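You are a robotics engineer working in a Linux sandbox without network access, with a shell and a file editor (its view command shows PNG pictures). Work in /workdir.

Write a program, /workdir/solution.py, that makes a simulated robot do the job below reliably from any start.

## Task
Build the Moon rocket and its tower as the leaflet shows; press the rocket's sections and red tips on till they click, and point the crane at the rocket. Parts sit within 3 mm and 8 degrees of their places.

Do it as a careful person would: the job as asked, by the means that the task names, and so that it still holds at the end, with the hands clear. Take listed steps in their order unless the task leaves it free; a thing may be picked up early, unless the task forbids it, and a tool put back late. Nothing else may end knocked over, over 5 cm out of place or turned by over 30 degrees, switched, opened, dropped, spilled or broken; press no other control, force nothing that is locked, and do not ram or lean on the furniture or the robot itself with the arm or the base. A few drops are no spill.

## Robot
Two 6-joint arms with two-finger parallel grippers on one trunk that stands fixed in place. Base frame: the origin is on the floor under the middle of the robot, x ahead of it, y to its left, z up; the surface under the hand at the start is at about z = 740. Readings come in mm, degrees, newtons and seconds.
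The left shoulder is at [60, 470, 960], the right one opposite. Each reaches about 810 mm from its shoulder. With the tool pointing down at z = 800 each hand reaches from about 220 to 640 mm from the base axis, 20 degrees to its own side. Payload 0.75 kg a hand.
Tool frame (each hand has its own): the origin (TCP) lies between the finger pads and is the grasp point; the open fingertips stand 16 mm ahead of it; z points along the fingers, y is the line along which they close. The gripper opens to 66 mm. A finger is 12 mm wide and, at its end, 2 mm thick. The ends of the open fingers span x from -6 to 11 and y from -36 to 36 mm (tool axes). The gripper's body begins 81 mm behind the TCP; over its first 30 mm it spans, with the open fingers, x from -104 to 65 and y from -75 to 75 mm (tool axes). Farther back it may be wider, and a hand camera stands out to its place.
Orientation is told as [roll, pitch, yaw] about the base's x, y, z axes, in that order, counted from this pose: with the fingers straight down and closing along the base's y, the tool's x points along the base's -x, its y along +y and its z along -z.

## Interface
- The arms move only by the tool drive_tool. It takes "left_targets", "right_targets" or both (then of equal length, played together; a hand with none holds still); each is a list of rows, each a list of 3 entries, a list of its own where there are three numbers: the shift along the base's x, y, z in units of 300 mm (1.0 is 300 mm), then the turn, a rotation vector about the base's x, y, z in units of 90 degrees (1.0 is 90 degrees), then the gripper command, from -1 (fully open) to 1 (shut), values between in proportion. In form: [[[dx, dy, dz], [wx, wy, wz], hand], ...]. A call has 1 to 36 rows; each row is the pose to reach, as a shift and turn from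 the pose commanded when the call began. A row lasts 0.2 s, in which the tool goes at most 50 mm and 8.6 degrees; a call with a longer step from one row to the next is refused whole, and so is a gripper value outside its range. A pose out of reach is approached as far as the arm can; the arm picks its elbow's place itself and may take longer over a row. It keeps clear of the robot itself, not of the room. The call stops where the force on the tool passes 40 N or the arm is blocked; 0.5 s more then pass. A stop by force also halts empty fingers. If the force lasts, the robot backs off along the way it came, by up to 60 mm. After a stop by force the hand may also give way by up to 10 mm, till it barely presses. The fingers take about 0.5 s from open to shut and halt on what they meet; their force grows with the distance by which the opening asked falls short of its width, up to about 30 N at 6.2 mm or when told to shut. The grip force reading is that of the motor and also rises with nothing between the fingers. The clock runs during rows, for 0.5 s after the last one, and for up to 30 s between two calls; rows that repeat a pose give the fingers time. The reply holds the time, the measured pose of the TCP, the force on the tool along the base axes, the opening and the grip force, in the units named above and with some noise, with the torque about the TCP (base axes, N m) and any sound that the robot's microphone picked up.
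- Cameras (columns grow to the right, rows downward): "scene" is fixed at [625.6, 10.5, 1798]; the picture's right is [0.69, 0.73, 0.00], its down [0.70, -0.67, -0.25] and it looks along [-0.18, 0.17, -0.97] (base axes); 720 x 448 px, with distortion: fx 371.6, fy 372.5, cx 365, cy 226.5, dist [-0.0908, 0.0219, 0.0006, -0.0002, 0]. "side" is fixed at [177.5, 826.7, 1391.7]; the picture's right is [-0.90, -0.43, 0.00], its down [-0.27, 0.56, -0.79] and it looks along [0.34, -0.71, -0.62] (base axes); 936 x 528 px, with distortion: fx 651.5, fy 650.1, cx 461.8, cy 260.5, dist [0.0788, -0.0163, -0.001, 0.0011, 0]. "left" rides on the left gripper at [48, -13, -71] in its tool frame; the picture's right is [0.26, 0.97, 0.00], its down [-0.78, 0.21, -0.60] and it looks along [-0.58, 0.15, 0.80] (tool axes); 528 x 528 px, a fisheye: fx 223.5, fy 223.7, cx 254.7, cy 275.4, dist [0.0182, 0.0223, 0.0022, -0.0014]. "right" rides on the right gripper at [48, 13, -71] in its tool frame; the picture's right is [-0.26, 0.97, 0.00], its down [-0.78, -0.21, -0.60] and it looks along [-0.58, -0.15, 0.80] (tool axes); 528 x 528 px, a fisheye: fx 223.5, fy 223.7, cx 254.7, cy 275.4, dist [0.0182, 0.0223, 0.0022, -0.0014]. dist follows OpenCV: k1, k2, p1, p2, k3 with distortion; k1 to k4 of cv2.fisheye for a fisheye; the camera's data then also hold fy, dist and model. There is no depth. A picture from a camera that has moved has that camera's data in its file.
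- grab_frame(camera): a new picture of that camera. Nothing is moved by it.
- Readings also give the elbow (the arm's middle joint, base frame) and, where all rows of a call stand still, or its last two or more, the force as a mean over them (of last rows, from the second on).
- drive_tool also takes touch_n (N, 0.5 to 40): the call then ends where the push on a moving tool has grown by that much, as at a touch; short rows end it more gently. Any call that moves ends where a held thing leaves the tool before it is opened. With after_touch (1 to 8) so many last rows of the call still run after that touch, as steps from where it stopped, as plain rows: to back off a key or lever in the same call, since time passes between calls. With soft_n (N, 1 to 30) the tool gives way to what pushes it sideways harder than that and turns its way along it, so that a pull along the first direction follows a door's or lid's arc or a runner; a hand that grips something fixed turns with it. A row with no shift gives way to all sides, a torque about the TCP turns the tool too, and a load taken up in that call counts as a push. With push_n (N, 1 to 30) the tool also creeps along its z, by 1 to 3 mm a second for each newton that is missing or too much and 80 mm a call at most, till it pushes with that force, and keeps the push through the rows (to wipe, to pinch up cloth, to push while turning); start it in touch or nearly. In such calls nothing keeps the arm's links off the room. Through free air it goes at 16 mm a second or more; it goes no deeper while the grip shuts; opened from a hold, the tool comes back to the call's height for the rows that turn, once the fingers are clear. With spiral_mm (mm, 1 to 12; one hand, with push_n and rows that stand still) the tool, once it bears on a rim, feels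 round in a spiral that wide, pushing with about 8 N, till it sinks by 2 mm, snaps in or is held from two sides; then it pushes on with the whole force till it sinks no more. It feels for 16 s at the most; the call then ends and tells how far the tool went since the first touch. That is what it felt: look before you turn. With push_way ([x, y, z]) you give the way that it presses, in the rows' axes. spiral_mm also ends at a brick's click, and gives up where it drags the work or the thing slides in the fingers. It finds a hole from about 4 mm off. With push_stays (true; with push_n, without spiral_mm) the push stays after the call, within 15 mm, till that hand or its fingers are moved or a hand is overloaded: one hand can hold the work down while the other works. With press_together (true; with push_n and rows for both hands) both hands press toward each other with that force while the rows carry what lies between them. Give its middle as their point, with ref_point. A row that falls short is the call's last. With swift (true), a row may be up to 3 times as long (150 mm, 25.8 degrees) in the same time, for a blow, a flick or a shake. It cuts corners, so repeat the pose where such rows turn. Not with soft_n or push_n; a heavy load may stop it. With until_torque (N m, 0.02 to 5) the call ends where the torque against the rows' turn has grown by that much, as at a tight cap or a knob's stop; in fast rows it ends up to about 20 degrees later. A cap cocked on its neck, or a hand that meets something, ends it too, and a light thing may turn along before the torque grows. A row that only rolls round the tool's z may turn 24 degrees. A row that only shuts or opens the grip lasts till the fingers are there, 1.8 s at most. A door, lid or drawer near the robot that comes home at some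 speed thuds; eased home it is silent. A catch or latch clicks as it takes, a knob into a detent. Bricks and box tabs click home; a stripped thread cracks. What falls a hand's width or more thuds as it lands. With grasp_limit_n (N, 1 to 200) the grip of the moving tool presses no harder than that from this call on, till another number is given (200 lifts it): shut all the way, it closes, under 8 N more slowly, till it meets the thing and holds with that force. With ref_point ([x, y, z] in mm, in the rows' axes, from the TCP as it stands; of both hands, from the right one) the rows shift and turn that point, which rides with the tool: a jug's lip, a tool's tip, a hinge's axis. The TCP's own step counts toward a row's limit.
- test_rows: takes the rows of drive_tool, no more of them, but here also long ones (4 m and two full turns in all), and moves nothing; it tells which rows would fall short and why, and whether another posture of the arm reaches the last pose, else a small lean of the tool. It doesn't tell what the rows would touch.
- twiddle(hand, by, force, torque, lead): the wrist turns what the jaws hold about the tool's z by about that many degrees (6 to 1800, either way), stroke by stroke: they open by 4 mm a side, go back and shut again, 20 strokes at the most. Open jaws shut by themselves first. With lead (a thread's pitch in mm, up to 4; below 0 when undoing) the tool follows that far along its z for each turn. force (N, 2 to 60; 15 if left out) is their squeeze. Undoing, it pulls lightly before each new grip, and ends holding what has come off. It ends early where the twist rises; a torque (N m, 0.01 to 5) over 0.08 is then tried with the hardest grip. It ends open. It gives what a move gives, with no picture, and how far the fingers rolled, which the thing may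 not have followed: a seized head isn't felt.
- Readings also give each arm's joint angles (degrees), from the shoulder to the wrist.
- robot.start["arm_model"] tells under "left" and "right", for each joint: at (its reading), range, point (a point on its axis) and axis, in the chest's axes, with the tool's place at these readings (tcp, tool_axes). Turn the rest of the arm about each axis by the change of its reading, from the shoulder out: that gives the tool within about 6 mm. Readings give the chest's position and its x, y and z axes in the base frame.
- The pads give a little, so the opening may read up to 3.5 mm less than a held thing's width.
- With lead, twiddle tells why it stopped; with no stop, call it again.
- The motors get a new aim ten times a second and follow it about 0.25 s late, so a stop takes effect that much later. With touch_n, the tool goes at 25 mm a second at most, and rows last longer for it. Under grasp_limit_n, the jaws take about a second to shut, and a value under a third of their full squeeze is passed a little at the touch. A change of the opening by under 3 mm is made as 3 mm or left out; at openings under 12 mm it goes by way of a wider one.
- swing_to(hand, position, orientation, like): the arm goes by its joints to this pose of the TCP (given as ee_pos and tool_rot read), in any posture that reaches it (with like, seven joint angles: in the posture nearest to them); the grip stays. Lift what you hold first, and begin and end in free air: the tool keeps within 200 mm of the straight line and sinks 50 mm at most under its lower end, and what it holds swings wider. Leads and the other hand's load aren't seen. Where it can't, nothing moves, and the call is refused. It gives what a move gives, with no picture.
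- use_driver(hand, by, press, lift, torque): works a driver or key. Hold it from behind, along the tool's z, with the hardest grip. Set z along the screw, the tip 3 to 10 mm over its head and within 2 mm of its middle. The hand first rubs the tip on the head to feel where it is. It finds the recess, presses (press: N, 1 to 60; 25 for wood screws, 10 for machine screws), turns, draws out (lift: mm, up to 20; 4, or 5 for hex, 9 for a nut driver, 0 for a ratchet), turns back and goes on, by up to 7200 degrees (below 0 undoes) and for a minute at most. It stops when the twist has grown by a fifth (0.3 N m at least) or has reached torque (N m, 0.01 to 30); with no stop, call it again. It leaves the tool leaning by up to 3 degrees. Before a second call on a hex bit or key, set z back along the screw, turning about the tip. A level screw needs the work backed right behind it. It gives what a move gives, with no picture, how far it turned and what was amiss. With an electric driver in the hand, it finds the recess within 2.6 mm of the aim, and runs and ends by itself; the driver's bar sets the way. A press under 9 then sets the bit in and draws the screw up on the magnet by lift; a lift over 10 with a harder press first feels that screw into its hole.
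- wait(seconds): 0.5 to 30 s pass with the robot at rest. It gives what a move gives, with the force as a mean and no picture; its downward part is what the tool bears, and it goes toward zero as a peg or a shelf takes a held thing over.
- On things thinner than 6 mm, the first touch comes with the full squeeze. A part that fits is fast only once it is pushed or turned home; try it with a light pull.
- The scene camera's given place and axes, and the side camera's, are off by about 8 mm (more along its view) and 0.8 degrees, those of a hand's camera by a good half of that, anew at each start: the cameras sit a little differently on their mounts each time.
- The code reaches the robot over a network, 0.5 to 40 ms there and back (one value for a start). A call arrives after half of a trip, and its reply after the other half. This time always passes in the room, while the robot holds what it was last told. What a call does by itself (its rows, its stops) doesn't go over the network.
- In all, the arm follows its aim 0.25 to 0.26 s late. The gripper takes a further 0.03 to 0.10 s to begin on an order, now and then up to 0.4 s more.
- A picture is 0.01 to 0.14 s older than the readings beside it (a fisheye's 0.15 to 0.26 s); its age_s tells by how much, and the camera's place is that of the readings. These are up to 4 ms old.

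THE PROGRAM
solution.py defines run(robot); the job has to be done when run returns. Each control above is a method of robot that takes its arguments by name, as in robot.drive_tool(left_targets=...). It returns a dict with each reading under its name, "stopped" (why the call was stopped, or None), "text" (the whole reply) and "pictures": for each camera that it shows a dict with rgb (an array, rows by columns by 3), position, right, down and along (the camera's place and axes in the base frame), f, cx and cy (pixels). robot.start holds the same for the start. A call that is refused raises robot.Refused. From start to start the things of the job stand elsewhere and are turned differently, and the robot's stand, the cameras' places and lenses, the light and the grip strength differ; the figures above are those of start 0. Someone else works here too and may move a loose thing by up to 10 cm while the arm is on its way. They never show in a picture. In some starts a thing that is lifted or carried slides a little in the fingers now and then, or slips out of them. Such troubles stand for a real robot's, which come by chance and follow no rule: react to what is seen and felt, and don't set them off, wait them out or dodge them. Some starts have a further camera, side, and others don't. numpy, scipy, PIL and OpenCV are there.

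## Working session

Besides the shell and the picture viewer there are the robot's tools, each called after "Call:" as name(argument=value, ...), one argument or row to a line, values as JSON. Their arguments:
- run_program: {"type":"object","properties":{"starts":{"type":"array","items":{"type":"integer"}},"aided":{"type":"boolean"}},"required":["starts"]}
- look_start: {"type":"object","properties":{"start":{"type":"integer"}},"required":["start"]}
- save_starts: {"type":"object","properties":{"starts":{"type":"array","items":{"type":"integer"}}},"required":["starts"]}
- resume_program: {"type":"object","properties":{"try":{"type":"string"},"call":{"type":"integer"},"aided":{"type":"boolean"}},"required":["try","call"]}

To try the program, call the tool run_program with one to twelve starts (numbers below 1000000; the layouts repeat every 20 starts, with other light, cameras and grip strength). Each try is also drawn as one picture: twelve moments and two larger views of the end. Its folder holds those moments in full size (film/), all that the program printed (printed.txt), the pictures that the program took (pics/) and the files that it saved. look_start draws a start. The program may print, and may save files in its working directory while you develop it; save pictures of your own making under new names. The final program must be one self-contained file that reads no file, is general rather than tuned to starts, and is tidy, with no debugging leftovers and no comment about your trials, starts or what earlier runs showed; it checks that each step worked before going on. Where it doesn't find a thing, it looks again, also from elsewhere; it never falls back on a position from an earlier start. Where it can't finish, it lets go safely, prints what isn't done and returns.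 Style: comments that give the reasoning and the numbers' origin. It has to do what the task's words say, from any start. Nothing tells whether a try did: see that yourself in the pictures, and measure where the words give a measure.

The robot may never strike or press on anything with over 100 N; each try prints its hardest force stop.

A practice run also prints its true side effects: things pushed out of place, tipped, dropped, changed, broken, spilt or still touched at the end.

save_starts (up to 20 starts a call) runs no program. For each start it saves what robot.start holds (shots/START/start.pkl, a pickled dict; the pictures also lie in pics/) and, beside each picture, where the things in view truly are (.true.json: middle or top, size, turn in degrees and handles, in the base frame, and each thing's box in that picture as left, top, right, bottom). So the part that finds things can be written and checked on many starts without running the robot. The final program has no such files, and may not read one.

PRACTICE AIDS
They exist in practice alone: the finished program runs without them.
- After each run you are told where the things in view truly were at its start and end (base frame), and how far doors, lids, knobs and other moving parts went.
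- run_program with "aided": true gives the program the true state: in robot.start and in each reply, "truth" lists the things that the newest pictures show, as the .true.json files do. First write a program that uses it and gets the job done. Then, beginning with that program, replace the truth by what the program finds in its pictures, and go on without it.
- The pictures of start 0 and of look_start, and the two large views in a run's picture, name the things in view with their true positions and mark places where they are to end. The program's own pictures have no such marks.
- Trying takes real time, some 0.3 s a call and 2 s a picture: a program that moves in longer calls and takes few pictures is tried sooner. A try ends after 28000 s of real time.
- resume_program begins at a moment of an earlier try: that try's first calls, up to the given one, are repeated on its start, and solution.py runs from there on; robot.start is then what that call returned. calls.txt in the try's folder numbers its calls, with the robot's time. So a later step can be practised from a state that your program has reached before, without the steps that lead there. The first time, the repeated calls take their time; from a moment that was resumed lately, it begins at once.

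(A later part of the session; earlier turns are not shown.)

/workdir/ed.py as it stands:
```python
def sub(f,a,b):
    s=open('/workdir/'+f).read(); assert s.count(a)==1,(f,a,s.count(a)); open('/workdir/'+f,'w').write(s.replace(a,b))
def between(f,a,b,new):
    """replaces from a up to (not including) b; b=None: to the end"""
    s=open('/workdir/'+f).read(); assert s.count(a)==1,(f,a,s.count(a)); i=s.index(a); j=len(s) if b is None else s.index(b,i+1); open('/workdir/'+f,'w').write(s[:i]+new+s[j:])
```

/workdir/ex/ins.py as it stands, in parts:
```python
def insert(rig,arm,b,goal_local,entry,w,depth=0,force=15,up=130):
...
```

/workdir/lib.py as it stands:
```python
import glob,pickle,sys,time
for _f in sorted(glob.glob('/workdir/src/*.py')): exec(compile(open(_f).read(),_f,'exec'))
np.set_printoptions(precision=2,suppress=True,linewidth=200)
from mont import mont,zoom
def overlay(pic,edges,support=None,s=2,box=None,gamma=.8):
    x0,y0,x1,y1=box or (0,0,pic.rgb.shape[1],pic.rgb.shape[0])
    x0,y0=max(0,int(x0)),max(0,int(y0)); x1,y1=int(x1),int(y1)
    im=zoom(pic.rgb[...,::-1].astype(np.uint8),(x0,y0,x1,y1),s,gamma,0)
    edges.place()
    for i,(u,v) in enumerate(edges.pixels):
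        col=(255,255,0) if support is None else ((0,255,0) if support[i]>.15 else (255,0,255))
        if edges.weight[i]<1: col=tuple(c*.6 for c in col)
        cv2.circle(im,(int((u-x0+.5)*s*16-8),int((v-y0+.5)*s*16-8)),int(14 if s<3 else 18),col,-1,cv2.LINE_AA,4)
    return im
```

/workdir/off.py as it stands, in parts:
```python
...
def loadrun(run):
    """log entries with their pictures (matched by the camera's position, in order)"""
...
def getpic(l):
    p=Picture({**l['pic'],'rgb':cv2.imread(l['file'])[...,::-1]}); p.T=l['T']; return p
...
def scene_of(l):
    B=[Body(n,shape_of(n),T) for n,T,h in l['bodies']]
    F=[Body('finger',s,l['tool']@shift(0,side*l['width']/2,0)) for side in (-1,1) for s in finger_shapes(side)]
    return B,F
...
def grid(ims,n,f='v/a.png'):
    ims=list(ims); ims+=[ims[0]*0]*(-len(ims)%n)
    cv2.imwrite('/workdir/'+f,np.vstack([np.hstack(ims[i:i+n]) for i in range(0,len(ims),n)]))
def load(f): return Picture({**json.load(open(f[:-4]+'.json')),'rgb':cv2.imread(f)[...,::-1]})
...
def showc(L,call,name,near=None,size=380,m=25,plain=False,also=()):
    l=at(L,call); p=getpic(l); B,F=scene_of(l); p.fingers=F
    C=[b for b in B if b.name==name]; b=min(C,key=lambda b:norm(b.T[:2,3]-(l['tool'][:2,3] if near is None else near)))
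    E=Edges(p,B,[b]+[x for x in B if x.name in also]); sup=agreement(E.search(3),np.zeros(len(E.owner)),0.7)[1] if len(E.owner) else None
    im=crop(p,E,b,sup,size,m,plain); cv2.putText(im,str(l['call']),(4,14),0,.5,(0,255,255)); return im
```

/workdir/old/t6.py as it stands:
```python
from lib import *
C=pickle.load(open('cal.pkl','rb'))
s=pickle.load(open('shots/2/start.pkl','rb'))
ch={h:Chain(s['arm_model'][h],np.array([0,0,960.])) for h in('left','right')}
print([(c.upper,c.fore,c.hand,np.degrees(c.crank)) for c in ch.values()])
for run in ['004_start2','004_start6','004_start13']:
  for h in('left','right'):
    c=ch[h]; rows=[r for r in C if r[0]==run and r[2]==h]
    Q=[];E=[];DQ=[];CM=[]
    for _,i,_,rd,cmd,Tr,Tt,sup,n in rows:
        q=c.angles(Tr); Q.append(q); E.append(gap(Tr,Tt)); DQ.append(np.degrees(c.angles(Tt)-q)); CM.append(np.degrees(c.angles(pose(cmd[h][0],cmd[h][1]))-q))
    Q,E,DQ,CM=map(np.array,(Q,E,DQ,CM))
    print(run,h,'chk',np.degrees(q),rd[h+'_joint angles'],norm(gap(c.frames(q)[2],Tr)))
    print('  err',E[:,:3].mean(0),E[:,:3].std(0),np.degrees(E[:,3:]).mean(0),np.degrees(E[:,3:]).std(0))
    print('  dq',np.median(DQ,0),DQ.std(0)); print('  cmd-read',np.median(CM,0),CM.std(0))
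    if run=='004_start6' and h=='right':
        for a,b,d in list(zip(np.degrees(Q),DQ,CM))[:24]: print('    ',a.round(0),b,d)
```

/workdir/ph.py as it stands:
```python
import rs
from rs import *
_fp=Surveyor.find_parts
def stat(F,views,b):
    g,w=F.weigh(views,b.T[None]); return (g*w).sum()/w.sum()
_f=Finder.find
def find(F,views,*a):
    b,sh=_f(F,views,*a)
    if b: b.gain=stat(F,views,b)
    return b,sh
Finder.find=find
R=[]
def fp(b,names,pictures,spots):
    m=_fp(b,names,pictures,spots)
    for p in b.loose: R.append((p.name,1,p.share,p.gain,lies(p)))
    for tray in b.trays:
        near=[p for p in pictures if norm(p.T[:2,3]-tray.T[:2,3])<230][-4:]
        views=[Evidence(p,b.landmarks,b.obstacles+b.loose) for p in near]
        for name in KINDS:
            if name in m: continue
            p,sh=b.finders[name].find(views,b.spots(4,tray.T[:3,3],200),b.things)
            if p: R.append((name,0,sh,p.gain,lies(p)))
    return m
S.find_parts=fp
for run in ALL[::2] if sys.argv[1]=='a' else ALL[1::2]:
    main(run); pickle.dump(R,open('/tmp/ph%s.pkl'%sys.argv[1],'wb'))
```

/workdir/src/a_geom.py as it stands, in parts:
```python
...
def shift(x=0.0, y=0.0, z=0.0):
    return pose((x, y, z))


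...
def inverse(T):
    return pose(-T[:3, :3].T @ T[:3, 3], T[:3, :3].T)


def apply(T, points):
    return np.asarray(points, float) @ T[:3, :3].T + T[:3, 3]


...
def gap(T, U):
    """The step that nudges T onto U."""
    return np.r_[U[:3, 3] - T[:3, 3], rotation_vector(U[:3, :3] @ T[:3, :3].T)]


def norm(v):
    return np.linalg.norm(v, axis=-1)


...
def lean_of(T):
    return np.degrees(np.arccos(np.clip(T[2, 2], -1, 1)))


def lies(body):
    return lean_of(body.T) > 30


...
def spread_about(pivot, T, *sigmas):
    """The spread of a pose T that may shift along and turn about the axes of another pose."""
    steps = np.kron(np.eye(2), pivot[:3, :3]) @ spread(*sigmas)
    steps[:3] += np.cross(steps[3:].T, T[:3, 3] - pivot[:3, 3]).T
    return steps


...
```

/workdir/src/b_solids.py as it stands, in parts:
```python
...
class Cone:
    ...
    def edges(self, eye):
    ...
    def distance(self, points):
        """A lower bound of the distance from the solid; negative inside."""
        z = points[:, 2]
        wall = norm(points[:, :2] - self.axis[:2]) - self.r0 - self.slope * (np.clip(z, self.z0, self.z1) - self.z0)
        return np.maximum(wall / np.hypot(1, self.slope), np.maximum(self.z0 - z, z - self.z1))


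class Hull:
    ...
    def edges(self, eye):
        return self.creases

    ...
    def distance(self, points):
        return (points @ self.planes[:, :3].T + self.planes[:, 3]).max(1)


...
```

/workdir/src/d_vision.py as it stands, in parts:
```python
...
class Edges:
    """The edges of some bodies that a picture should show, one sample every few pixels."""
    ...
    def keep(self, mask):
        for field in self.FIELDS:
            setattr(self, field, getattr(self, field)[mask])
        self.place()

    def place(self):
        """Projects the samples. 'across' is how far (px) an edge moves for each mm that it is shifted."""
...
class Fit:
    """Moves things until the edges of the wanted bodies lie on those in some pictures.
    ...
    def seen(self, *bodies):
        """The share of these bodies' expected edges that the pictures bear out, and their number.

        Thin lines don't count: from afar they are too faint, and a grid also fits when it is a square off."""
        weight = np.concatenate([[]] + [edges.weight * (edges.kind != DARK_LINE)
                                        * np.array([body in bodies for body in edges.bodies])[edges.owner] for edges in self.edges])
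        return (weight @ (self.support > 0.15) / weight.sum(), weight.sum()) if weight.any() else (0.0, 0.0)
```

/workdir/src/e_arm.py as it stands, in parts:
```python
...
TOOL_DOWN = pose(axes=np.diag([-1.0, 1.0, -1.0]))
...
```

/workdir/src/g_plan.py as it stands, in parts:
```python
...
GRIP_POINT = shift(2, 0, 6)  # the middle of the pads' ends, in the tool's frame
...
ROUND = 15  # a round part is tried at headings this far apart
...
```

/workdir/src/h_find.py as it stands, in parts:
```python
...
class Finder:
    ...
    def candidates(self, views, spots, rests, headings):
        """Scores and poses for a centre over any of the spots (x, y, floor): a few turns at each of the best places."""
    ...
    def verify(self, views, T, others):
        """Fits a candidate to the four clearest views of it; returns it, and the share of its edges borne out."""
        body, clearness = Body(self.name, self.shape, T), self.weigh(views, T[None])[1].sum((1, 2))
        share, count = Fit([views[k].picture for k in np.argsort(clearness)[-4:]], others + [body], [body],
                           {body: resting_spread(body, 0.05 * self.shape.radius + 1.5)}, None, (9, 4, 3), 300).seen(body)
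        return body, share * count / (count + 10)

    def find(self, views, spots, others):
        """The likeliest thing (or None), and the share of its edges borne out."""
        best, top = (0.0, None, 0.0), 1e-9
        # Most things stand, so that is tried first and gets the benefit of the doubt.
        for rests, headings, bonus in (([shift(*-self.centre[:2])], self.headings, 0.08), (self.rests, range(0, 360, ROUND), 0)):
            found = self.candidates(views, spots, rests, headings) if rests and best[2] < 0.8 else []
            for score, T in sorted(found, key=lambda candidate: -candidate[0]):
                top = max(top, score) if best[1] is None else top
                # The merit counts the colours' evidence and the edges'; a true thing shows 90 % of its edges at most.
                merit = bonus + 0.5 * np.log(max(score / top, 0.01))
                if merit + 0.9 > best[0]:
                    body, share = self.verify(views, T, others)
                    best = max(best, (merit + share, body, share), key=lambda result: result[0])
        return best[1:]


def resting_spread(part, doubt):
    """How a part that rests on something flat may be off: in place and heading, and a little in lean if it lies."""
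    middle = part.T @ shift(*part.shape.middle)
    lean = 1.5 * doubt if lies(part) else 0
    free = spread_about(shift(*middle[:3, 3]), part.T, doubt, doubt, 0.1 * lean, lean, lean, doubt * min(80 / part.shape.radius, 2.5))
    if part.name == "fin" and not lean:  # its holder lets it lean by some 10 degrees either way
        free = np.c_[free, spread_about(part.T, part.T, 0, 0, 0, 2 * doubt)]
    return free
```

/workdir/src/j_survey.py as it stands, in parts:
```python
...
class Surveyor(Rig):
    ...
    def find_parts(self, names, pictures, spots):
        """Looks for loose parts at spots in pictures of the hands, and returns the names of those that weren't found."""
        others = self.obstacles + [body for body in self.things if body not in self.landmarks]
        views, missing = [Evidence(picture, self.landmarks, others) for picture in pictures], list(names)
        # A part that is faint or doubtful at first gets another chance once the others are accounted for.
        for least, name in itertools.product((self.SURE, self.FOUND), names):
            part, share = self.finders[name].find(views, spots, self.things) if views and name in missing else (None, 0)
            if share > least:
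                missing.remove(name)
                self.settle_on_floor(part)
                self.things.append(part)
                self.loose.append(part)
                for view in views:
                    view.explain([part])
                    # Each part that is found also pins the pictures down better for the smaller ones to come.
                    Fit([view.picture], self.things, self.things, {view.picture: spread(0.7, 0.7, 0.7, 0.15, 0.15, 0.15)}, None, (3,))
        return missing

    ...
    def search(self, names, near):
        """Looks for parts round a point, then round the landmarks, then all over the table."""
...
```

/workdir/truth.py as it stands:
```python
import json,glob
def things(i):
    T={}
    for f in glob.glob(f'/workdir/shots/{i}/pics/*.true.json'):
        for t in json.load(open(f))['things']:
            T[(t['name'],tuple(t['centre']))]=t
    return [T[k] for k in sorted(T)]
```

View /workdir/v/a.png

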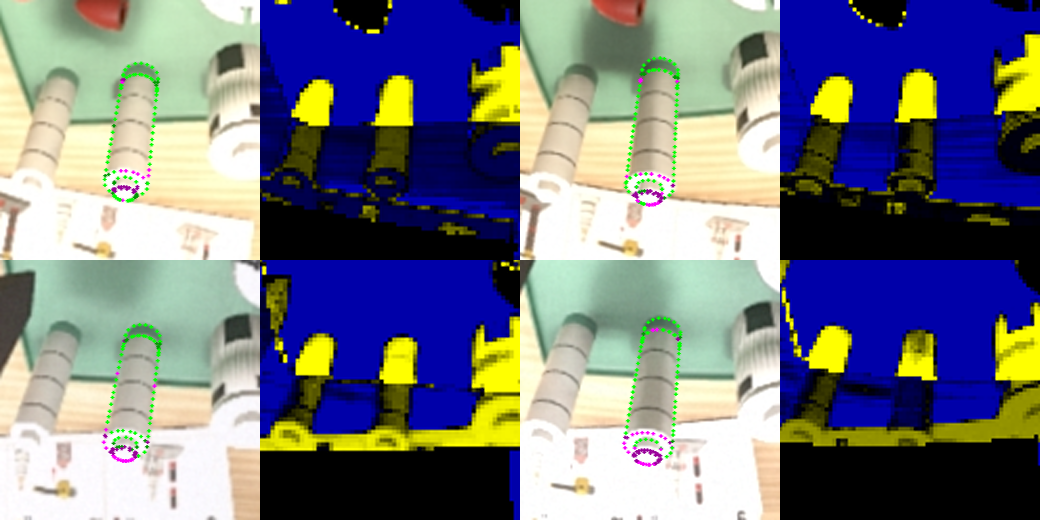

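```bash
cd /workdir && sleep 20; python - <<'E'
from off import *
I=sum([pickle.load(open('/tmp/i%d.pkl'%k,'rb')) for k in (1,2)],[]); grid(I[:18],6); print(len(I))
E
```

```text
12
```

View /workdir/v/a.png

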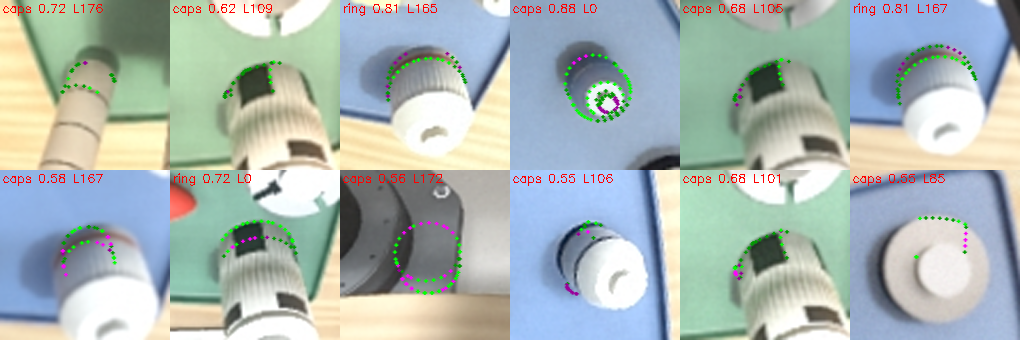

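```bash
cd /workdir && export OMP_NUM_THREADS=1 && python - <<'E'
from ed import *
f='src/h_find.py'
between(f,'        best, top = (0.0, None, 0.0), 1e-9','\n\ndef resting_spread','''        best, top = (0.0, None, 0.0), None
        # Most things stand, so that is tried first and gets the benefit of the doubt.
        for rests, headings, bonus in (([shift(*-self.centre[:2])], self.headings, 0.08), (self.rests, range(0, 360, ROUND), 0)):
            found = self.candidates(views, spots, rests, headings) if rests and best[2] < 0.8 else []
            for score, T in sorted((candidate for candidate in found if candidate[0] > 0), key=lambda candidate: -candidate[0]):
                # The merit counts the colours' evidence and the edges'; a true thing shows 90 % of its edges at most.
                merit = bonus + 0.5 * np.log(min(score / (top or score), 1))
                if merit + 0.9 > best[0]:
                    body, share = self.verify(views, T, others)
                    core = apply(body.T, (self.points[:40] + self.centre) / 2)
                    if all((other.distance(core) < 0.5).mean() < 0.4 for other in others):  # not inside another thing
                        best, top = max(best, (merit + share, body, share), key=lambda result: result[0]), top or score
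        return best[1:]
''')
f='src/j_survey.py'
sub(f,'''        # A part that is faint or doubtful at first gets another chance once the others are accounted for.
        for least, name in itertools.product((self.SURE, self.FOUND), names):
''','''        # A find that is faint or lies may be a piece of another part, so it has to wait till those are accounted for.
        for choosy, name in itertools.product((True, False), names):
''')
sub(f,'            if share > least:\n','            if share > self.FOUND and not (choosy and (share < self.SURE or lies(part))):\n')
E
git diff --stat 2>/dev/null; grep -n "min(score" src/h_find.py; sed -i 's/np.log(min(score \/ (top or score), 1))/np.log(score \/ (top or score))/' src/h_find.py; grep -n "np.log(score" src/h_find.py
(python ph.py a > /tmp/ra.txt 2>&1 &) ; (python ph.py b > /tmp/rb.txt 2>&1 &) ; grep -n "" runs/033_start64/log.txt | sed -n '/TAKE booster/,$p' | grep -vE "bear|  move|travel" | head -60 | cut -c1-190
```

```text
158:                merit = bonus + 0.5 * np.log(min(score / (top or score), 1))
158:                merit = bonus + 0.5 * np.log(score / (top or score))
283: 231   512 TAKE booster [626. 268. 744.] lean 0 left tilt 24 grip [ 0.  0. 80.] to booster
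285: 233   517   look g 0.81/119 b 1.00/23 p 0.84/137 arm [ 0.2 -0.3 -0.1] | booster 0.92/158 [ 0.1 -0.3  0.   0.   0.  -0. ]  
287: 235   519   look g 0.80/128 b 0.85/14 p 0.80/125 arm [ 0.1 -0.1  0.6] | booster 0.86/205 [ 0.1 -0.1  0.   0.   0.   0. ]  
289: 237   522   look g 0.88/141 p 0.66/71 arm [-0.2 -0.3 -0.1] | booster 0.81/248 [ 0.1  0.1  0.   0.   0.  -0. ]  
292: 240   525   grip 0 -> 24.6 23.6 [ 1.7 -0.9  0.3]
294: 242   527   look g 0.91/134 b 0.62/13 p 0.69/99 arm [ 0.   0.3 -0.3] | booster 0.78/239 [-0.6 -0.2  4.4  0.2 -0.4 -0.1]  
295: 242   527  MOUNT
297: 244   532   look g 0.96/81 b 0.88/43 p 0.77/353 arm [0.2 0.2 1.3] | booster 0.76/236 [ 0.2 -0.   0.3  0.   0.3 -0. ] part [-3.5  6.  38.9 -0.1 -0.2  0. ] 
299: 246   534   look g 0.96/81 b 0.80/34 p 0.78/352 arm [-0.2 -0.3 -0.4] | booster 0.71/234 [-0.   0.1  0.  -0.1 -0.   0. ] part [-4.3  6.5 16.8  0.1 -0.3  0.3] 
305: 252   542   grip 42.0 -> 42.5 0.1 [ 0.3  0.1 -0.7]
307: 253   545  CONFIRM
308: 254   545   look g 0.96/74 b 0.86/42 p 0.79/368 arm [-0.   0.2 -0.3] | booster 0.67/197 [ 0.2 -0.1 -0.2 -0.2  0.1  0. ]  
309: 254   545 TAKE booster [627. 209. 744.] lean 0 left tilt 34 grip [ 0.  0. 91.] to booster
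311: 256   550   look g 0.76/90 b 0.97/29 p 0.76/235 arm [ 0.   0.6 -0.2] | booster 0.92/190 [-0.8  0.5  0.   0.   0.  -0. ]  
313: 258   552   look g 0.81/100 p 0.75/243 arm [-0.1  0.   0.7] | booster 0.77/209 [ 0.1  0.1  0.   0.   0.  -0. ]  
316: 261   555   look g 0.67/117 p 0.70/218 arm [ 0.1  0.2 -0.3] | booster 0.84/243 [0.  0.1 0.  0.  0.  0. ]  
318: 263   558   grip 0 -> 24.6 23.6 [2.3 0.2 0.8]
320: 265   560   look g 0.96/111 p 0.74/249 arm [-0.1  0.1 -0.4] | booster 0.83/243 [-0.8 -0.7  0.3  0.4  0.2 -0.3]  
321: 265   560  MOUNT
323: 267   566   look b 0.90/124 p 0.96/117 arm [ 0.4 -0.7  1. ] | booster 0.73/158 [ 1.  -0.2 -0.   0.2  1.1 -0.2] part [ 0.2 -9.6 38.4  0.6  1.  -0.2] 
325: 269   567   look b 0.89/92 p 0.93/74 arm [-0.2 -0.3 -0.6] | booster 0.64/89 [ 0.6  0.  -0.2  0.   0.5 -0. ] part [ 4.6 -3.7 12.1  0.5  0.3  0.1] 
334: 278   583   stir 1.2 part [-0.4 -0.4 10.9 -0.3  0.1  0. ] F [ 3.3 -2.3  5.6]
341: 285   591   look b 0.93/95 p 0.99/130 arm [ 0.2  0.1 -0.2] | booster 0.65/93 [ 0.3  0.1 -0.2 -0.   0.3  0. ] part [-1.2  0.7 15.6  0.2  0.3 -0.2] 
350: 294   608   stir 1.2 part [ 0.3  1.  11.1  0.1 -0.2 -0.1] F [-2.3  3.6  5.3]
357: 301   620   stir 2.2 part [ 0.8  0.7 10.5  0.  -0.1  0.2] F [-1.6  3.5  6.1]
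364: 308   629   look b 0.89/95 p 0.97/131 arm [ 0.1 -0.1  0.1] | booster 0.65/91 [ 0.2 -0.1  0.   0.1  0.3 -0. ] part [-1.4  0.6 15.8  0.3  0.4  0.1] 
373: 317   645   stir 1.5 part [ 0.5 -0.7 11.6 -0.2 -0.2 -0.3] F [-2.4  3.3  6.2]
379: 323   656   stir 2.5 part [-0.6  0.3 11.2 -0.1  0.1  0.2] F [0.1 0.8 5.7]
385: 329   668   stir 3.2 part [-0.6  0.3 10.9 -0.1  0.1  0.1] F [-1.6  2.8  5.3]
393: 337   677   look b 0.93/98 p 0.99/133 arm [ 0.1 -0.2 -0.2] | booster 0.75/88 [-2.1  0.4  0.9 -0.2 -1.6  0.1] part [-0.5 -1.2 16.1 -1.1 -0.8 -0.2] 
401: 345   692   stir 0.8 part [ 0.4  0.6 10.1  0.3 -0.1 -0.1] F [-1.8  0.1  5. ]
406: 350   702   stir 1.8 part [-0.1  0.7 10.1  0.2  0.1 -0.1] F [-3.2  3.   5. ]
410: 354   711   stir 2.8 part [-0.8  0.5 10.2  0.2  0.3 -0.2] F [0.2 1.  5.7]
415: 359   717   look b 0.93/98 p 0.99/129 arm [0.  0.1 0.2] | booster 0.74/113 [-0.8  0.2  0.5 -0.2 -1.   0.1] part [ 0.9 -0.7 20.  -0.9 -0.8  0. ] 
428: 371       MISHAP the booster didn't find its seat
429: 371   734  PUT_AWAY
430: 371   734  SET_DOWN
432: 373   742   look g 0.45/66 b 0.97/29 p 0.93/200 arm [ 0.3 -0.  -0.1] | booster 0.85/242 [-2.8 -0.3  1.5  0.1 -2.4 -0.1]  
436: 377   747   grip 42.0 -> 42.5 0.0 [-0.2 -0.  -0.3]
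438: 379   750   look g 0.40/60 b 1.00/19 p 0.94/227 arm [ 1.3 -0.9 -0.1] | booster 0.72/217 [-0.3  0.2  0.   0.   0.  -0. ]  
439: 379   750 TAKE booster [601.  89. 740.] lean 0 left tilt 34 grip [ 0.  0. 91.] to booster
441: 381   753   look g 0.42/52 b 0.95/66 p 0.90/237 arm [ 0.2 -0.1 -0.2] | booster 0.79/192 [-0.1 -0.2  0.   0.   0.  -0. ]  
443: 383   755   look g 0.40/58 b 1.00/22 p 0.88/250 arm [-0.1 -0.2  0.7] | booster 0.71/215 [-0.   0.1  0.   0.   0.  -0. ]  
445: 385   757   look g 0.57/67 p 0.63/239 arm [-0.3  0.4  0.3] | booster 0.82/247 [0.1 0.1 0.  0.  0.  0. ]  
447: 387   760   grip 0 -> 24.6 23.9 [ 1.7 -0.5  0.9]
449: 389   762   look g 0.39/61 b 0.96/26 p 0.93/210 arm [ 0.1 -0.3 -0.7] | booster 0.85/243 [-2.   0.4  1.2 -0.1  0.   0.1]  
450: 389   762  MOUNT
452: 391   767   look b 0.96/124 p 0.97/115 arm [ 0.5 -0.5  1.3] | booster 0.74/152 [ 0.9 -0.5 -0.2  0.3  0.9 -0.2] part [ 2.4 -6.5 39.8  0.5  0.4 -0. ] 
454: 393   769   look b 0.93/102 p 0.97/89 arm [-0.4  0.1 -0.7] | booster 0.64/114 [ 0.7  0.5 -0.7 -0.2  0.4  0.2] part [ 4.5 -4.5 17.   0.5 -0.1 -0.1] 
464: 403   786   stir 1.2 part [-0.6  0.9 10.3 -0.1  0.1  0.1] F [ 2.2 -0.6  4.9]
473: 412   797   look b 0.91/93 p 0.99/131 arm [ 0.3 -0.2 -0.4] | booster 0.66/90 [-1.6 -0.   1.  -0.  -0.7  0. ] part [ 0.2  0.5 15.1 -0.3 -0.1  0.2] 
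485: 424   816   stir 1.2 part [ 0.7  0.6 10.1  0.1 -0.1  0.3] F [-2.3  2.1  7.4]
490: 429   826   stir 2.2 part [ 0.4  0.3 10.   0.1  0.1 -0. ] F [-3.6  3.5  6.2]
497: 436   834   look b 0.95/93 p 1.00/141 arm [ 0.3 -0.1 -0.1] | booster 0.66/86 [-1.   0.2  0.9 -0.  -1.1  0. ] part [-1.   0.1 14.6 -0.7 -0.3  0.2] 
506: 445   850   stir 1.5 part [0.8 0.7 8.3 0.2 0.1 0.1] F [-3.5  3.9  5.5]
521: 460   869   look b 0.93/92 p 1.00/143 arm [-0.2 -0.   0.1] | booster 0.77/94 [-2.3 -0.5  1.6  0.2 -1.4 -0.1] part [ 0.4 -1.4 15.1 -1.2 -0.5  0.1] 
526: 465   880   stir 0.8 part [-0.9  0.5  8.7  0.3  0.1 -0. ] F [-3.7  4.8  5.3]
537: 476   894   look b 0.91/81 p 0.99/159 arm [ 0.3  0.4 -0.2] | booster 0.77/98 [-3.5 -0.   1.7  0.  -2.9 -0. ] part [ 1.3 -0.6 15.6 -1.8 -1.6  0.2] 
550: 489   912   grip 42.0 -> 41.3 0.1 [-0.4 -0.2 -1.6]
552: 490   914  CONFIRM
```

```bash
cd /workdir && export OMP_NUM_THREADS=1 && cat > /tmp/a.py <<'E'
import sys; sys.path.insert(0,'/workdir')
from off import *
L=loadrun('033_start64')
grid([showc(L,c,'booster',size=350,m=15,plain=pl) for pl in (False,True) for c in (267,285,359)],3)
E
python /tmp/a.py; sed -n 326,340p runs/033_start64/log.txt | cut -c1-170
```

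```text
 270   569   move [-0.9 -0.   1. ] part [-1.1  0.  16.3  0.   0.1  0.1] F [ 6.9 -7.1 -1.3]
 271   570   move [1.1 0.7 1.4] part [ 1.1  0.6 16.8 -0.1 -0.  -0.1] F [-5.3  5.   0.9]
 272   570   move [0.6 0.  1.1] part [ 0.8  0.3 16.5  0.1 -0.1  0.2] F [ 2.2 -1.8  0.8]
 273   573   move [ 1.3 -0.7  4.9] part [ 1.8 -1.5 10.9 -0.5 -0.3 -0.1] F [ 0.9 -0.1  3.1]
 274   574     bear 4 trim [0. 0.] off [ 0.7 -0.2 10.6 -0.3 -0.1 -0.1] F [ 1.9 -1.4  3.5] w 24.6
 275   576     bear 4 trim [-0.6  0.1] off [ 0.5  0.  10.7 -0.3 -0.1 -0.1] F [ 8.  -7.   2.9] w 24.6
 276   577     bear 8 trim [-1.   0.1] off [ 0.3  0.3 10.5 -0.2 -0.   0.2] F [ 6.8 -5.1  5.6] w 24.6
 277   578     bear 0 trim [0. 0.] off [-0.   0.8 10.8  0.1  0.   0.2] F [-2.2  3.1 -0.8] w 24.6
 278   583   stir 1.2 part [-0.4 -0.4 10.9 -0.3  0.1  0. ] F [ 3.3 -2.3  5.6]
 279   584     bear 4 trim [0. 0.] off [-0.3  0.8 10.9  0.1  0.2  0. ] F [ 1.8 -1.2  2.4] w 24.6
 280   586     bear 4 trim [ 0.2 -0.7] off [-0.1  1.  10.9  0.1  0.1  0.1] F [ 2.9 -1.6  1.9] w 24.6
 281   587     bear 4 trim [ 0.3 -1.4] off [-0.4  1.  11.   0.2  0.1  0.1] F [-2.5  2.6  1. ] w 24.6
 282   588     bear 8 trim [ 0.6 -2.2] off [-0.1  0.7 10.6  0.4  0.2  0.2] F [-0.1  0.9  4.5] w 24.6
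 283   590     bear 0 trim [0. 0.] off [-0.  -0.5 11.8 -0.   0.2  0.3] F [ 1.7 -1.4 -0.5] w 24.6
 284   591   move [-0.5 -0.1 -1.6] part [-0.6 -0.  16.3  0.   0.  -0.3] F [ 0.8 -0.5 -3.2]
```

View /workdir/v/a.png

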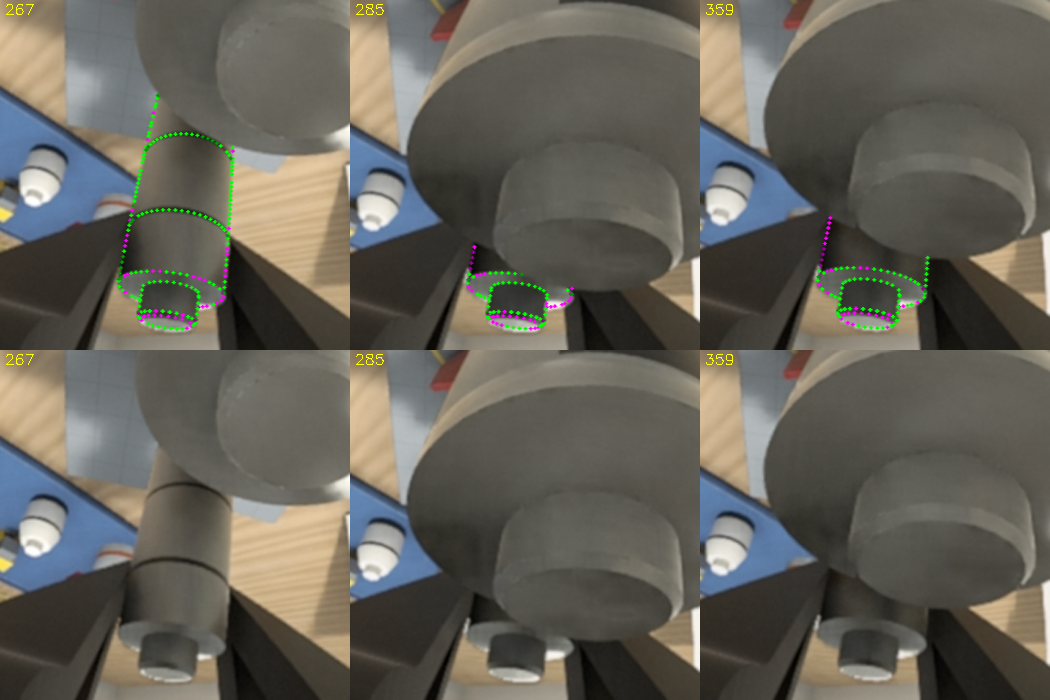

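```bash
cd /workdir && export OMP_NUM_THREADS=1 && cat > /tmp/a.py <<'E'
import sys; sys.path.insert(0,'/workdir')
from off import *
import lib
def dd(d): return np.r_[d[:3],np.degrees(d[3:])]
ZMIN=[-1]; _j=Edges.judge
def judge(e):
    e.keep(e.local[:,2]>ZMIN[0]); _j(e)
Edges.judge=judge
name=sys.argv[1]; RES={}
for run in ('033_start64','033_start70','033_start72','032_start48','032_start49','032_start51'):
    L=loadrun(run); last=-99
    for l in L:
        H=[i for i,(n,T,h) in enumerate(l['bodies']) if h and n==name]
        if not H: continue
        first=l['call']-last>12; last=l['call']
        if not first or not l['file']: continue
        p=getpic(l); B,F=scene_of(l); p.fingers=F; b=B[H[0]]; out=[]
        def fit(zmin,d=2.5):
            ZMIN[0]=zmin; f=Fit([p],B,[b],{b:spread_about(l['tool']@GRIP_POINT,b.T,d,.3,d,.4,1.5*d,.4)},None,(4,3)); return f
        fit(-1); f=fit(-1); T=b.T; E=f.edges[0]; E.place(); w,lk=E.search(3); best=np.take_along_axis(w,lk.argmax(1)[:,None],1)[:,0]
        for g in np.unique(E.group):
            m=(E.group==g)&(lk.max(1)>.3)&(abs(best)<2)
            if m.sum()>5 and np.ptp(E.local[m,2])<.1:
                rate=E.across[m]@T[:3,2]; RES.setdefault((round(E.local[m,2].mean(),1),round(norm(E.local[m,:2]).mean(),1)),[]).append((rate@best[m])/(rate@rate))
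        for z in (30,55,80):
            b.T=T; g=fit(z); out.append(dd(gap(inverse(l['tool'])@T,inverse(l['tool'])@b.T))[[0,4]].round(1))
        print(run[-2:],l['call'],'tilt %.0f'%lean_of(l['tool']@TOOL_DOWN),'%.2f/%d'%f.seen(b),*out)
for k,v in sorted(RES.items()): print(k,len(v),'dz %.2f +- %.2f'%(np.median(v),np.std(v)))
E
python /tmp/a.py booster | sed 's/np.float64//g'
```

```text
64 242 tilt 24 0.79/236 [-0. -0.] [0. 0.] [0.4 0.2]
64 265 tilt 34 0.84/243 [0.1 0.1] [0.1 0.1] [0.2 0.1]
64 285 tilt 36 0.77/92 [-0.  0.] [-0.  0.] [-0.  0.]
64 308 tilt 36 0.77/94 [-0.1 -0. ] [-0.1 -0. ] [-0.1 -0. ]
64 337 tilt 36 0.76/88 [-0.1 -0.1] [-0.1 -0.1] [-0.1 -0.1]
64 359 tilt 35 0.80/113 [ 0. -0.] [ 0. -0.] [ 0. -0.]
64 373 tilt 34 0.84/242 [0.2 0.2] [0.2 0.2] [0.4 0.2]
64 389 tilt 34 0.83/239 [0.3 0.3] [0.6 0.5] [1.5 1. ]
64 412 tilt 35 0.71/88 [-0.3 -0.3] [-0.3 -0.3] [-0.3 -0.3]
64 436 tilt 35 0.74/88 [-1.5 -0.9] [-1.5 -0.9] [-1.5 -0.9]
64 460 tilt 34 0.74/94 [-0.1 -0. ] [-0.1 -0. ] [-0.1 -0. ]
64 476 tilt 32 0.76/100 [-0. -0.] [-0. -0.] [-0. -0.]
70 195 tilt 0 0.63/176 [-0. -0.] [-0.1 -0.1] [ 0. -0.]
70 215 tilt 12 0.69/123 [-0.2 -0.1] [-0.1 -0.1] [0. 0.]
72 211 tilt 0 0.69/167 [-0. -0.] [0. 0.] [0.3 0.1]
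72 240 tilt 0 0.73/173 [0.1 0.1] [0. 0.] [0.2 0.1]
48 229 tilt 12 0.69/229 [0.1 0.1] [0.3 0.2] [1.  0.6]
48 251 tilt 24 0.90/233 [0.1 0.1] [0.2 0.1] [0.6 0.4]
49 254 tilt 0 0.57/166 [ 0. -0.] [0.1 0. ] [0.5 0.3]
49 279 tilt 12 0.66/223 [-0. -0.] [0.3 0.2] [1.6 1. ]
51 202 tilt 1 0.63/196 [0.1 0.1] [0.1 0.1] [0.5 0.3]
51 222 tilt 24 0.80/240 [0.2 0.2] [0.3 0.2] [0.9 0.6]
((0.0), (13.0)) 14 dz 0.73 +- 0.98
((12.6), (13.0)) 28 dz -0.17 +- 0.21
((35.6), (13.0)) 13 dz -0.09 +- 0.12
((59.7), (13.0)) 14 dz -0.01 +- 0.09
((83.8), (13.0)) 14 dz -0.01 +- 0.09
((99.1), (7.0)) 19 dz 0.09 +- 0.17
((99.1), (13.0)) 22 dz 0.05 +- 0.10
((106.1), (7.0)) 40 dz -0.12 +- 0.16
((106.9), (6.2)) 22 dz 0.25 +- 0.27
```

```bash
cd /workdir && sed -n '/DRAW_PAD/,/TAKE fin/p' runs/033_start64/log.txt | grep -v "bear" | cut -c1-170 | head -40; grep -n "MISHAP" runs/033_start64/log.txt | cut -c1-120 | head -20; cat /tmp/ra.txt /tmp/rb.txt | grep -E "BAD|MISSING|MISHAP"; cat /tmp/ra.txt /tmp/rb.txt | grep -c _start
```

```text
  34    86  DRAW_PAD
  35   121  travel left [465.  48. 821.] [-0.2 -1.3  0.8] q [-51.  49.  60.  13.  59. -44.] bias [ 0.1 -0.   0.2 -0.1 -0.1  0. ]
  36   121     missed pad 0.06/768
  36   121     missed pad 0.06/765
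  36   121   look g 0.70/74 MOVED[-1.6 -1.3 -0.1] b 1.00/23 arm [0.5 0.3 1.1]  LOST ['pad']
  36   121   look g 0.70/74 MOVED[-1.6 -1.3 -0.1] b 1.00/23 arm [0.5 0.3 1.1]  LOST ['pad']
  36       MISHAP the pad has been moved
  38   131  travel left [ 280.  520. 1040.] [ 0.9 -0.1 -1.7] q [ 12. -26. 119.   4.  84.  14.] bias [ 0.  -0.1  0.2 -0.   0.  -0. ]
  39   138  travel right [397. -87. 980.] [-1.2  1.2  1.7] q [48. 25. 70.  0. 75. -1.] bias [-0.1  0.1  0.  -0.   0.1  0.1]
  40   138   look arm [0. 0. 0.]  LOST ['pad']
  41   141  travel right [397. -87. 950.] [ 1.5 -1.  -0.6] q [ 42.  21.  86.  20.  56. -51.] bias [-0.   0.1 -0.   0.1  0.2 -0.1]
  42   141   look arm [0. 0. 0.]  LOST ['pad']
  43   147  travel right [397. -87. 950.] [-0.2 -0.4 -1.3] q [ 53.  23.  81. -14.  61.  44.] bias [ 0.  -0.   0.1 -0.1 -0.   0.1]
  44   147   look arm [0. 0. 0.]  LOST ['pad']
  45   150  travel right [ 515. -296.  950.] [ 1.  -3.   0.6] q [20. 22. 82.  0. 67. -1.] bias [ 0.2  0.1 -0.1  0.   0.1  0.1]
  46   150   look b 0.61/207 MOVED[-3.1  1.7 -0.1] arm [ 1.1 -0.6 -0. ]  LOST ['pad']
  47   154  travel right [ 515. -296.  925.] [-0.4  2.3  1.1] q [24. 25. 82. -7. 66. 44.] bias [ 0.   0.1 -0.1  0.   0.2  0.1]
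  48   154   look b 0.70/223 arm [ 0.4 -0.4 -0.2]  LOST ['pad']
  49   160  travel right [ 515. -296.  925.] [-0.3  1.6 -0.7] q [ 18.  25.  82.   8.  67. -47.] bias [-0.   0.  -0.  -0.   0.2  0.1]
  50   160   look b 0.41/215 arm [ 1.1  0.4 -1.6]  LOST ['pad']
  51   163  travel right [ 515. -296.  905.] [-0.1 -0.5  1.5] q [21. 38. 63.  0. 90. -1.] bias [-0.   0.   0.   0.1  0.2 -0. ]
  52   163   look b 0.44/180 arm [ 0.4 -0.1 -0.6]  LOST ['pad']
  53   169  travel right [ 280. -520. 1040.] [0.3 0.1 1.5] q [-13. -24. 117.   1.  88. -14.] bias [ 0.1 -0.1  0.1 -0.1  0.1  0.1]
  54   176  travel left [410.  99. 980.] [-1.4  0.2  1. ] q [-49.  23.  74.   4.  70.   0.] bias [ 0.1  0.1 -0.1 -0.1  0.2  0.1]
  55   176   look arm [0. 0. 0.]  LOST ['pad']
  56   180  travel left [410.  99. 950.] [ 1.2 -0.5  1.7] q [-55.  20.  88.  24.  52. -50.] bias [ 0.1 -0.   0.3 -0.1 -0.2  0.1]
  57   180   look arm [0. 0. 0.]  LOST ['pad']
  58   185  travel left [410.  99. 950.] [-0.4  0.9 -0.5] q [-43.  21.  85. -11.  56.  47.] bias [ 0.   0.1 -0.  -0.   0.  -0. ]
  59   185   look arm [0. 0. 0.]  LOST ['pad']
  60   189  travel left [468. 311. 950.] [1.2 0.7 0.1] q [-23.  11.  98.   4.  58.   1.] bias [ 0.   0.   0.  -0.1  0.1  0. ]
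  61   189   look g 0.54/217 arm [-0.6  0.6 -1.7]  LOST ['pad']
  62   193  travel left [468. 311. 925.] [ 0.5 -1.1  2.9] q [-20.  14.  98.  -4.  57.  47.] bias [ 0.   0.1  0.1 -0.1  0.   0. ]
  63   193   look g 0.49/227 arm [-0.5  0.9 -0.8]  LOST ['pad']
  64   198  travel left [468. 311. 925.] [ 0.8 -0.7  1.1] q [-26.  14.  98.  12.  58. -46.] bias [ 0.   0.   0.1 -0.  -0.  -0.1]
  65   198   look g 0.60/230 arm [-1.   0.2 -0.5]  LOST ['pad']
  66   202  travel left [468. 311. 905.] [0.4 0.5 0.9] q [-23.  26.  83.   4.  77.   1.] bias [-0.   0.1  0.1 -0.1 -0.1  0. ]
  67   202   look g 0.52/196 arm [ 0.2 -1.4  0.9]  LOST ['pad']
  68   207  travel left [ 411.  100. 1000.] [-1.6 -1.6 -3.8] q [-49.  24.  70.   4.  74.   0.] bias [ 0.2 -0.1 -0.  -0.1  0.2  0.2]
  69   207     missed pad 0.10/449
  69   207     missed pad 0.16/389
63:  36       MISHAP the pad has been moved
428: 371       MISHAP the booster didn't find its seat
972: 871       MISHAP the crane can't be brought to its place by either hand
984: 879       MISHAP the crane can't be brought to its place by either hand
996: 887       MISHAP the crane can't be brought to its place by either hand
1008: 895       MISHAP the crane can't be brought to its place by either hand
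1020: 903       MISHAP the crane can't be brought to its place by either hand
1041: 911       MISHAP the crane can't be brought to its place by either hand
1062: 919       MISHAP the crane can't be brought to its place by either hand
1083: 927       MISHAP the crane can't be brought to its place by either hand
1104: 935       MISHAP the crane can't be brought to its place by either hand
1125: 943       MISHAP the crane can't be brought to its place by either hand
1126: 943       MISHAP one step has failed too often
0
```

```bash
cd /workdir && cat t6.py; sed -n '/^def world/,/^if __name/p' tplan.py
```

```text
from tplan import *
for i in map(int,sys.argv[1:]):
  s=pickle.load(open(f'shots/{i}/start.pkl','rb')); arms=[Arm(h,s) for h in('left','right')]; O=[Outline(a) for a in arms]
  pad,trays,parts=world(i,np.random.default_rng(i)); P0=pad.T; t=time.time()
  print(i,'pad',P0[:3,3],yaw_of(P0))
  rim=pad.shape.skin(10)
  for yaw in (0,20,-20):
   for way,d in [(0,0)]+[(w,28) for w in (120,180,240)]:
    T=shift(d*np.cos(np.radians(way)),d*np.sin(np.radians(way)))@P0@turn('z',yaw)
    clear=min(b.distance(apply(T,rim)).min() for b in trays)
    if clear<3: continue
    c=rehearse(O,Body('pad',pad.shape,T),trays,parts,[])
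    print('  ',yaw,way,'clear %.0f'%clear,'sum2 %.0f'%(c**2).sum(),' '.join('%.0f'%x for x in c),flush=True)
  print('  %.0f s'%(time.time()-t))
def world(i,rng):
    TT=things(i); g=lambda n:[t for t in TT if n in t['name']]
    tr=g('pad')[0]; pad=Body('pad',pad_shape(),upright(*tr['centre'][:2],740,tr['yaw']))
    a=g('first')[0]; b=g('second')[0]
    trays=[Body('green',tray_shape('green'),upright(*a['centre'][:2],740,a['yaw']+90)@shift(-92,-62)),Body('blue',tray_shape('blue'),upright(*b['centre'][:2],740,b['yaw']+90)@shift(-92,-62))]
    parts=[]
    rel={'tail':[(0,66,-90)],'fin':[(x,y,-90) for x in(-108,-67) for y in(48,-48)],'first':[(92,62,0)],'booster':[(95,-13,0),(95,-73,0)],'tip':[(3,-13,0),(3,-73,0)],
         'ring':[(-92,62,0)],'second':[(92,62,0)],'third':[(0,70,0)],'capsule':[(-92,-12,0)],'escape':[(-92,-76,0)],'tower':[(95,-15,0),(95,-75,0)]}
    for k,l in rel.items():
        for x,y,yaw in l: parts.append(Body(k,SHAPES[k],trays[k not in('tail','fin','first','booster','tip')].T@upright(x,y,4,yaw)))
    c=g('crane'); parts.append(Body('crane',SHAPES['crane'],upright(*c[0]['centre'][:2],744,c[0]['yaw'])))
    t=[p for p in parts if p.name=='tip'][rng.integers(2)]; t.T=t.T@upright(0,0,13,rng.uniform(0,360))@turn('y',95)@shift(0,0,-13)
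    return pad,trays,parts
if __name__=='__main__':
```

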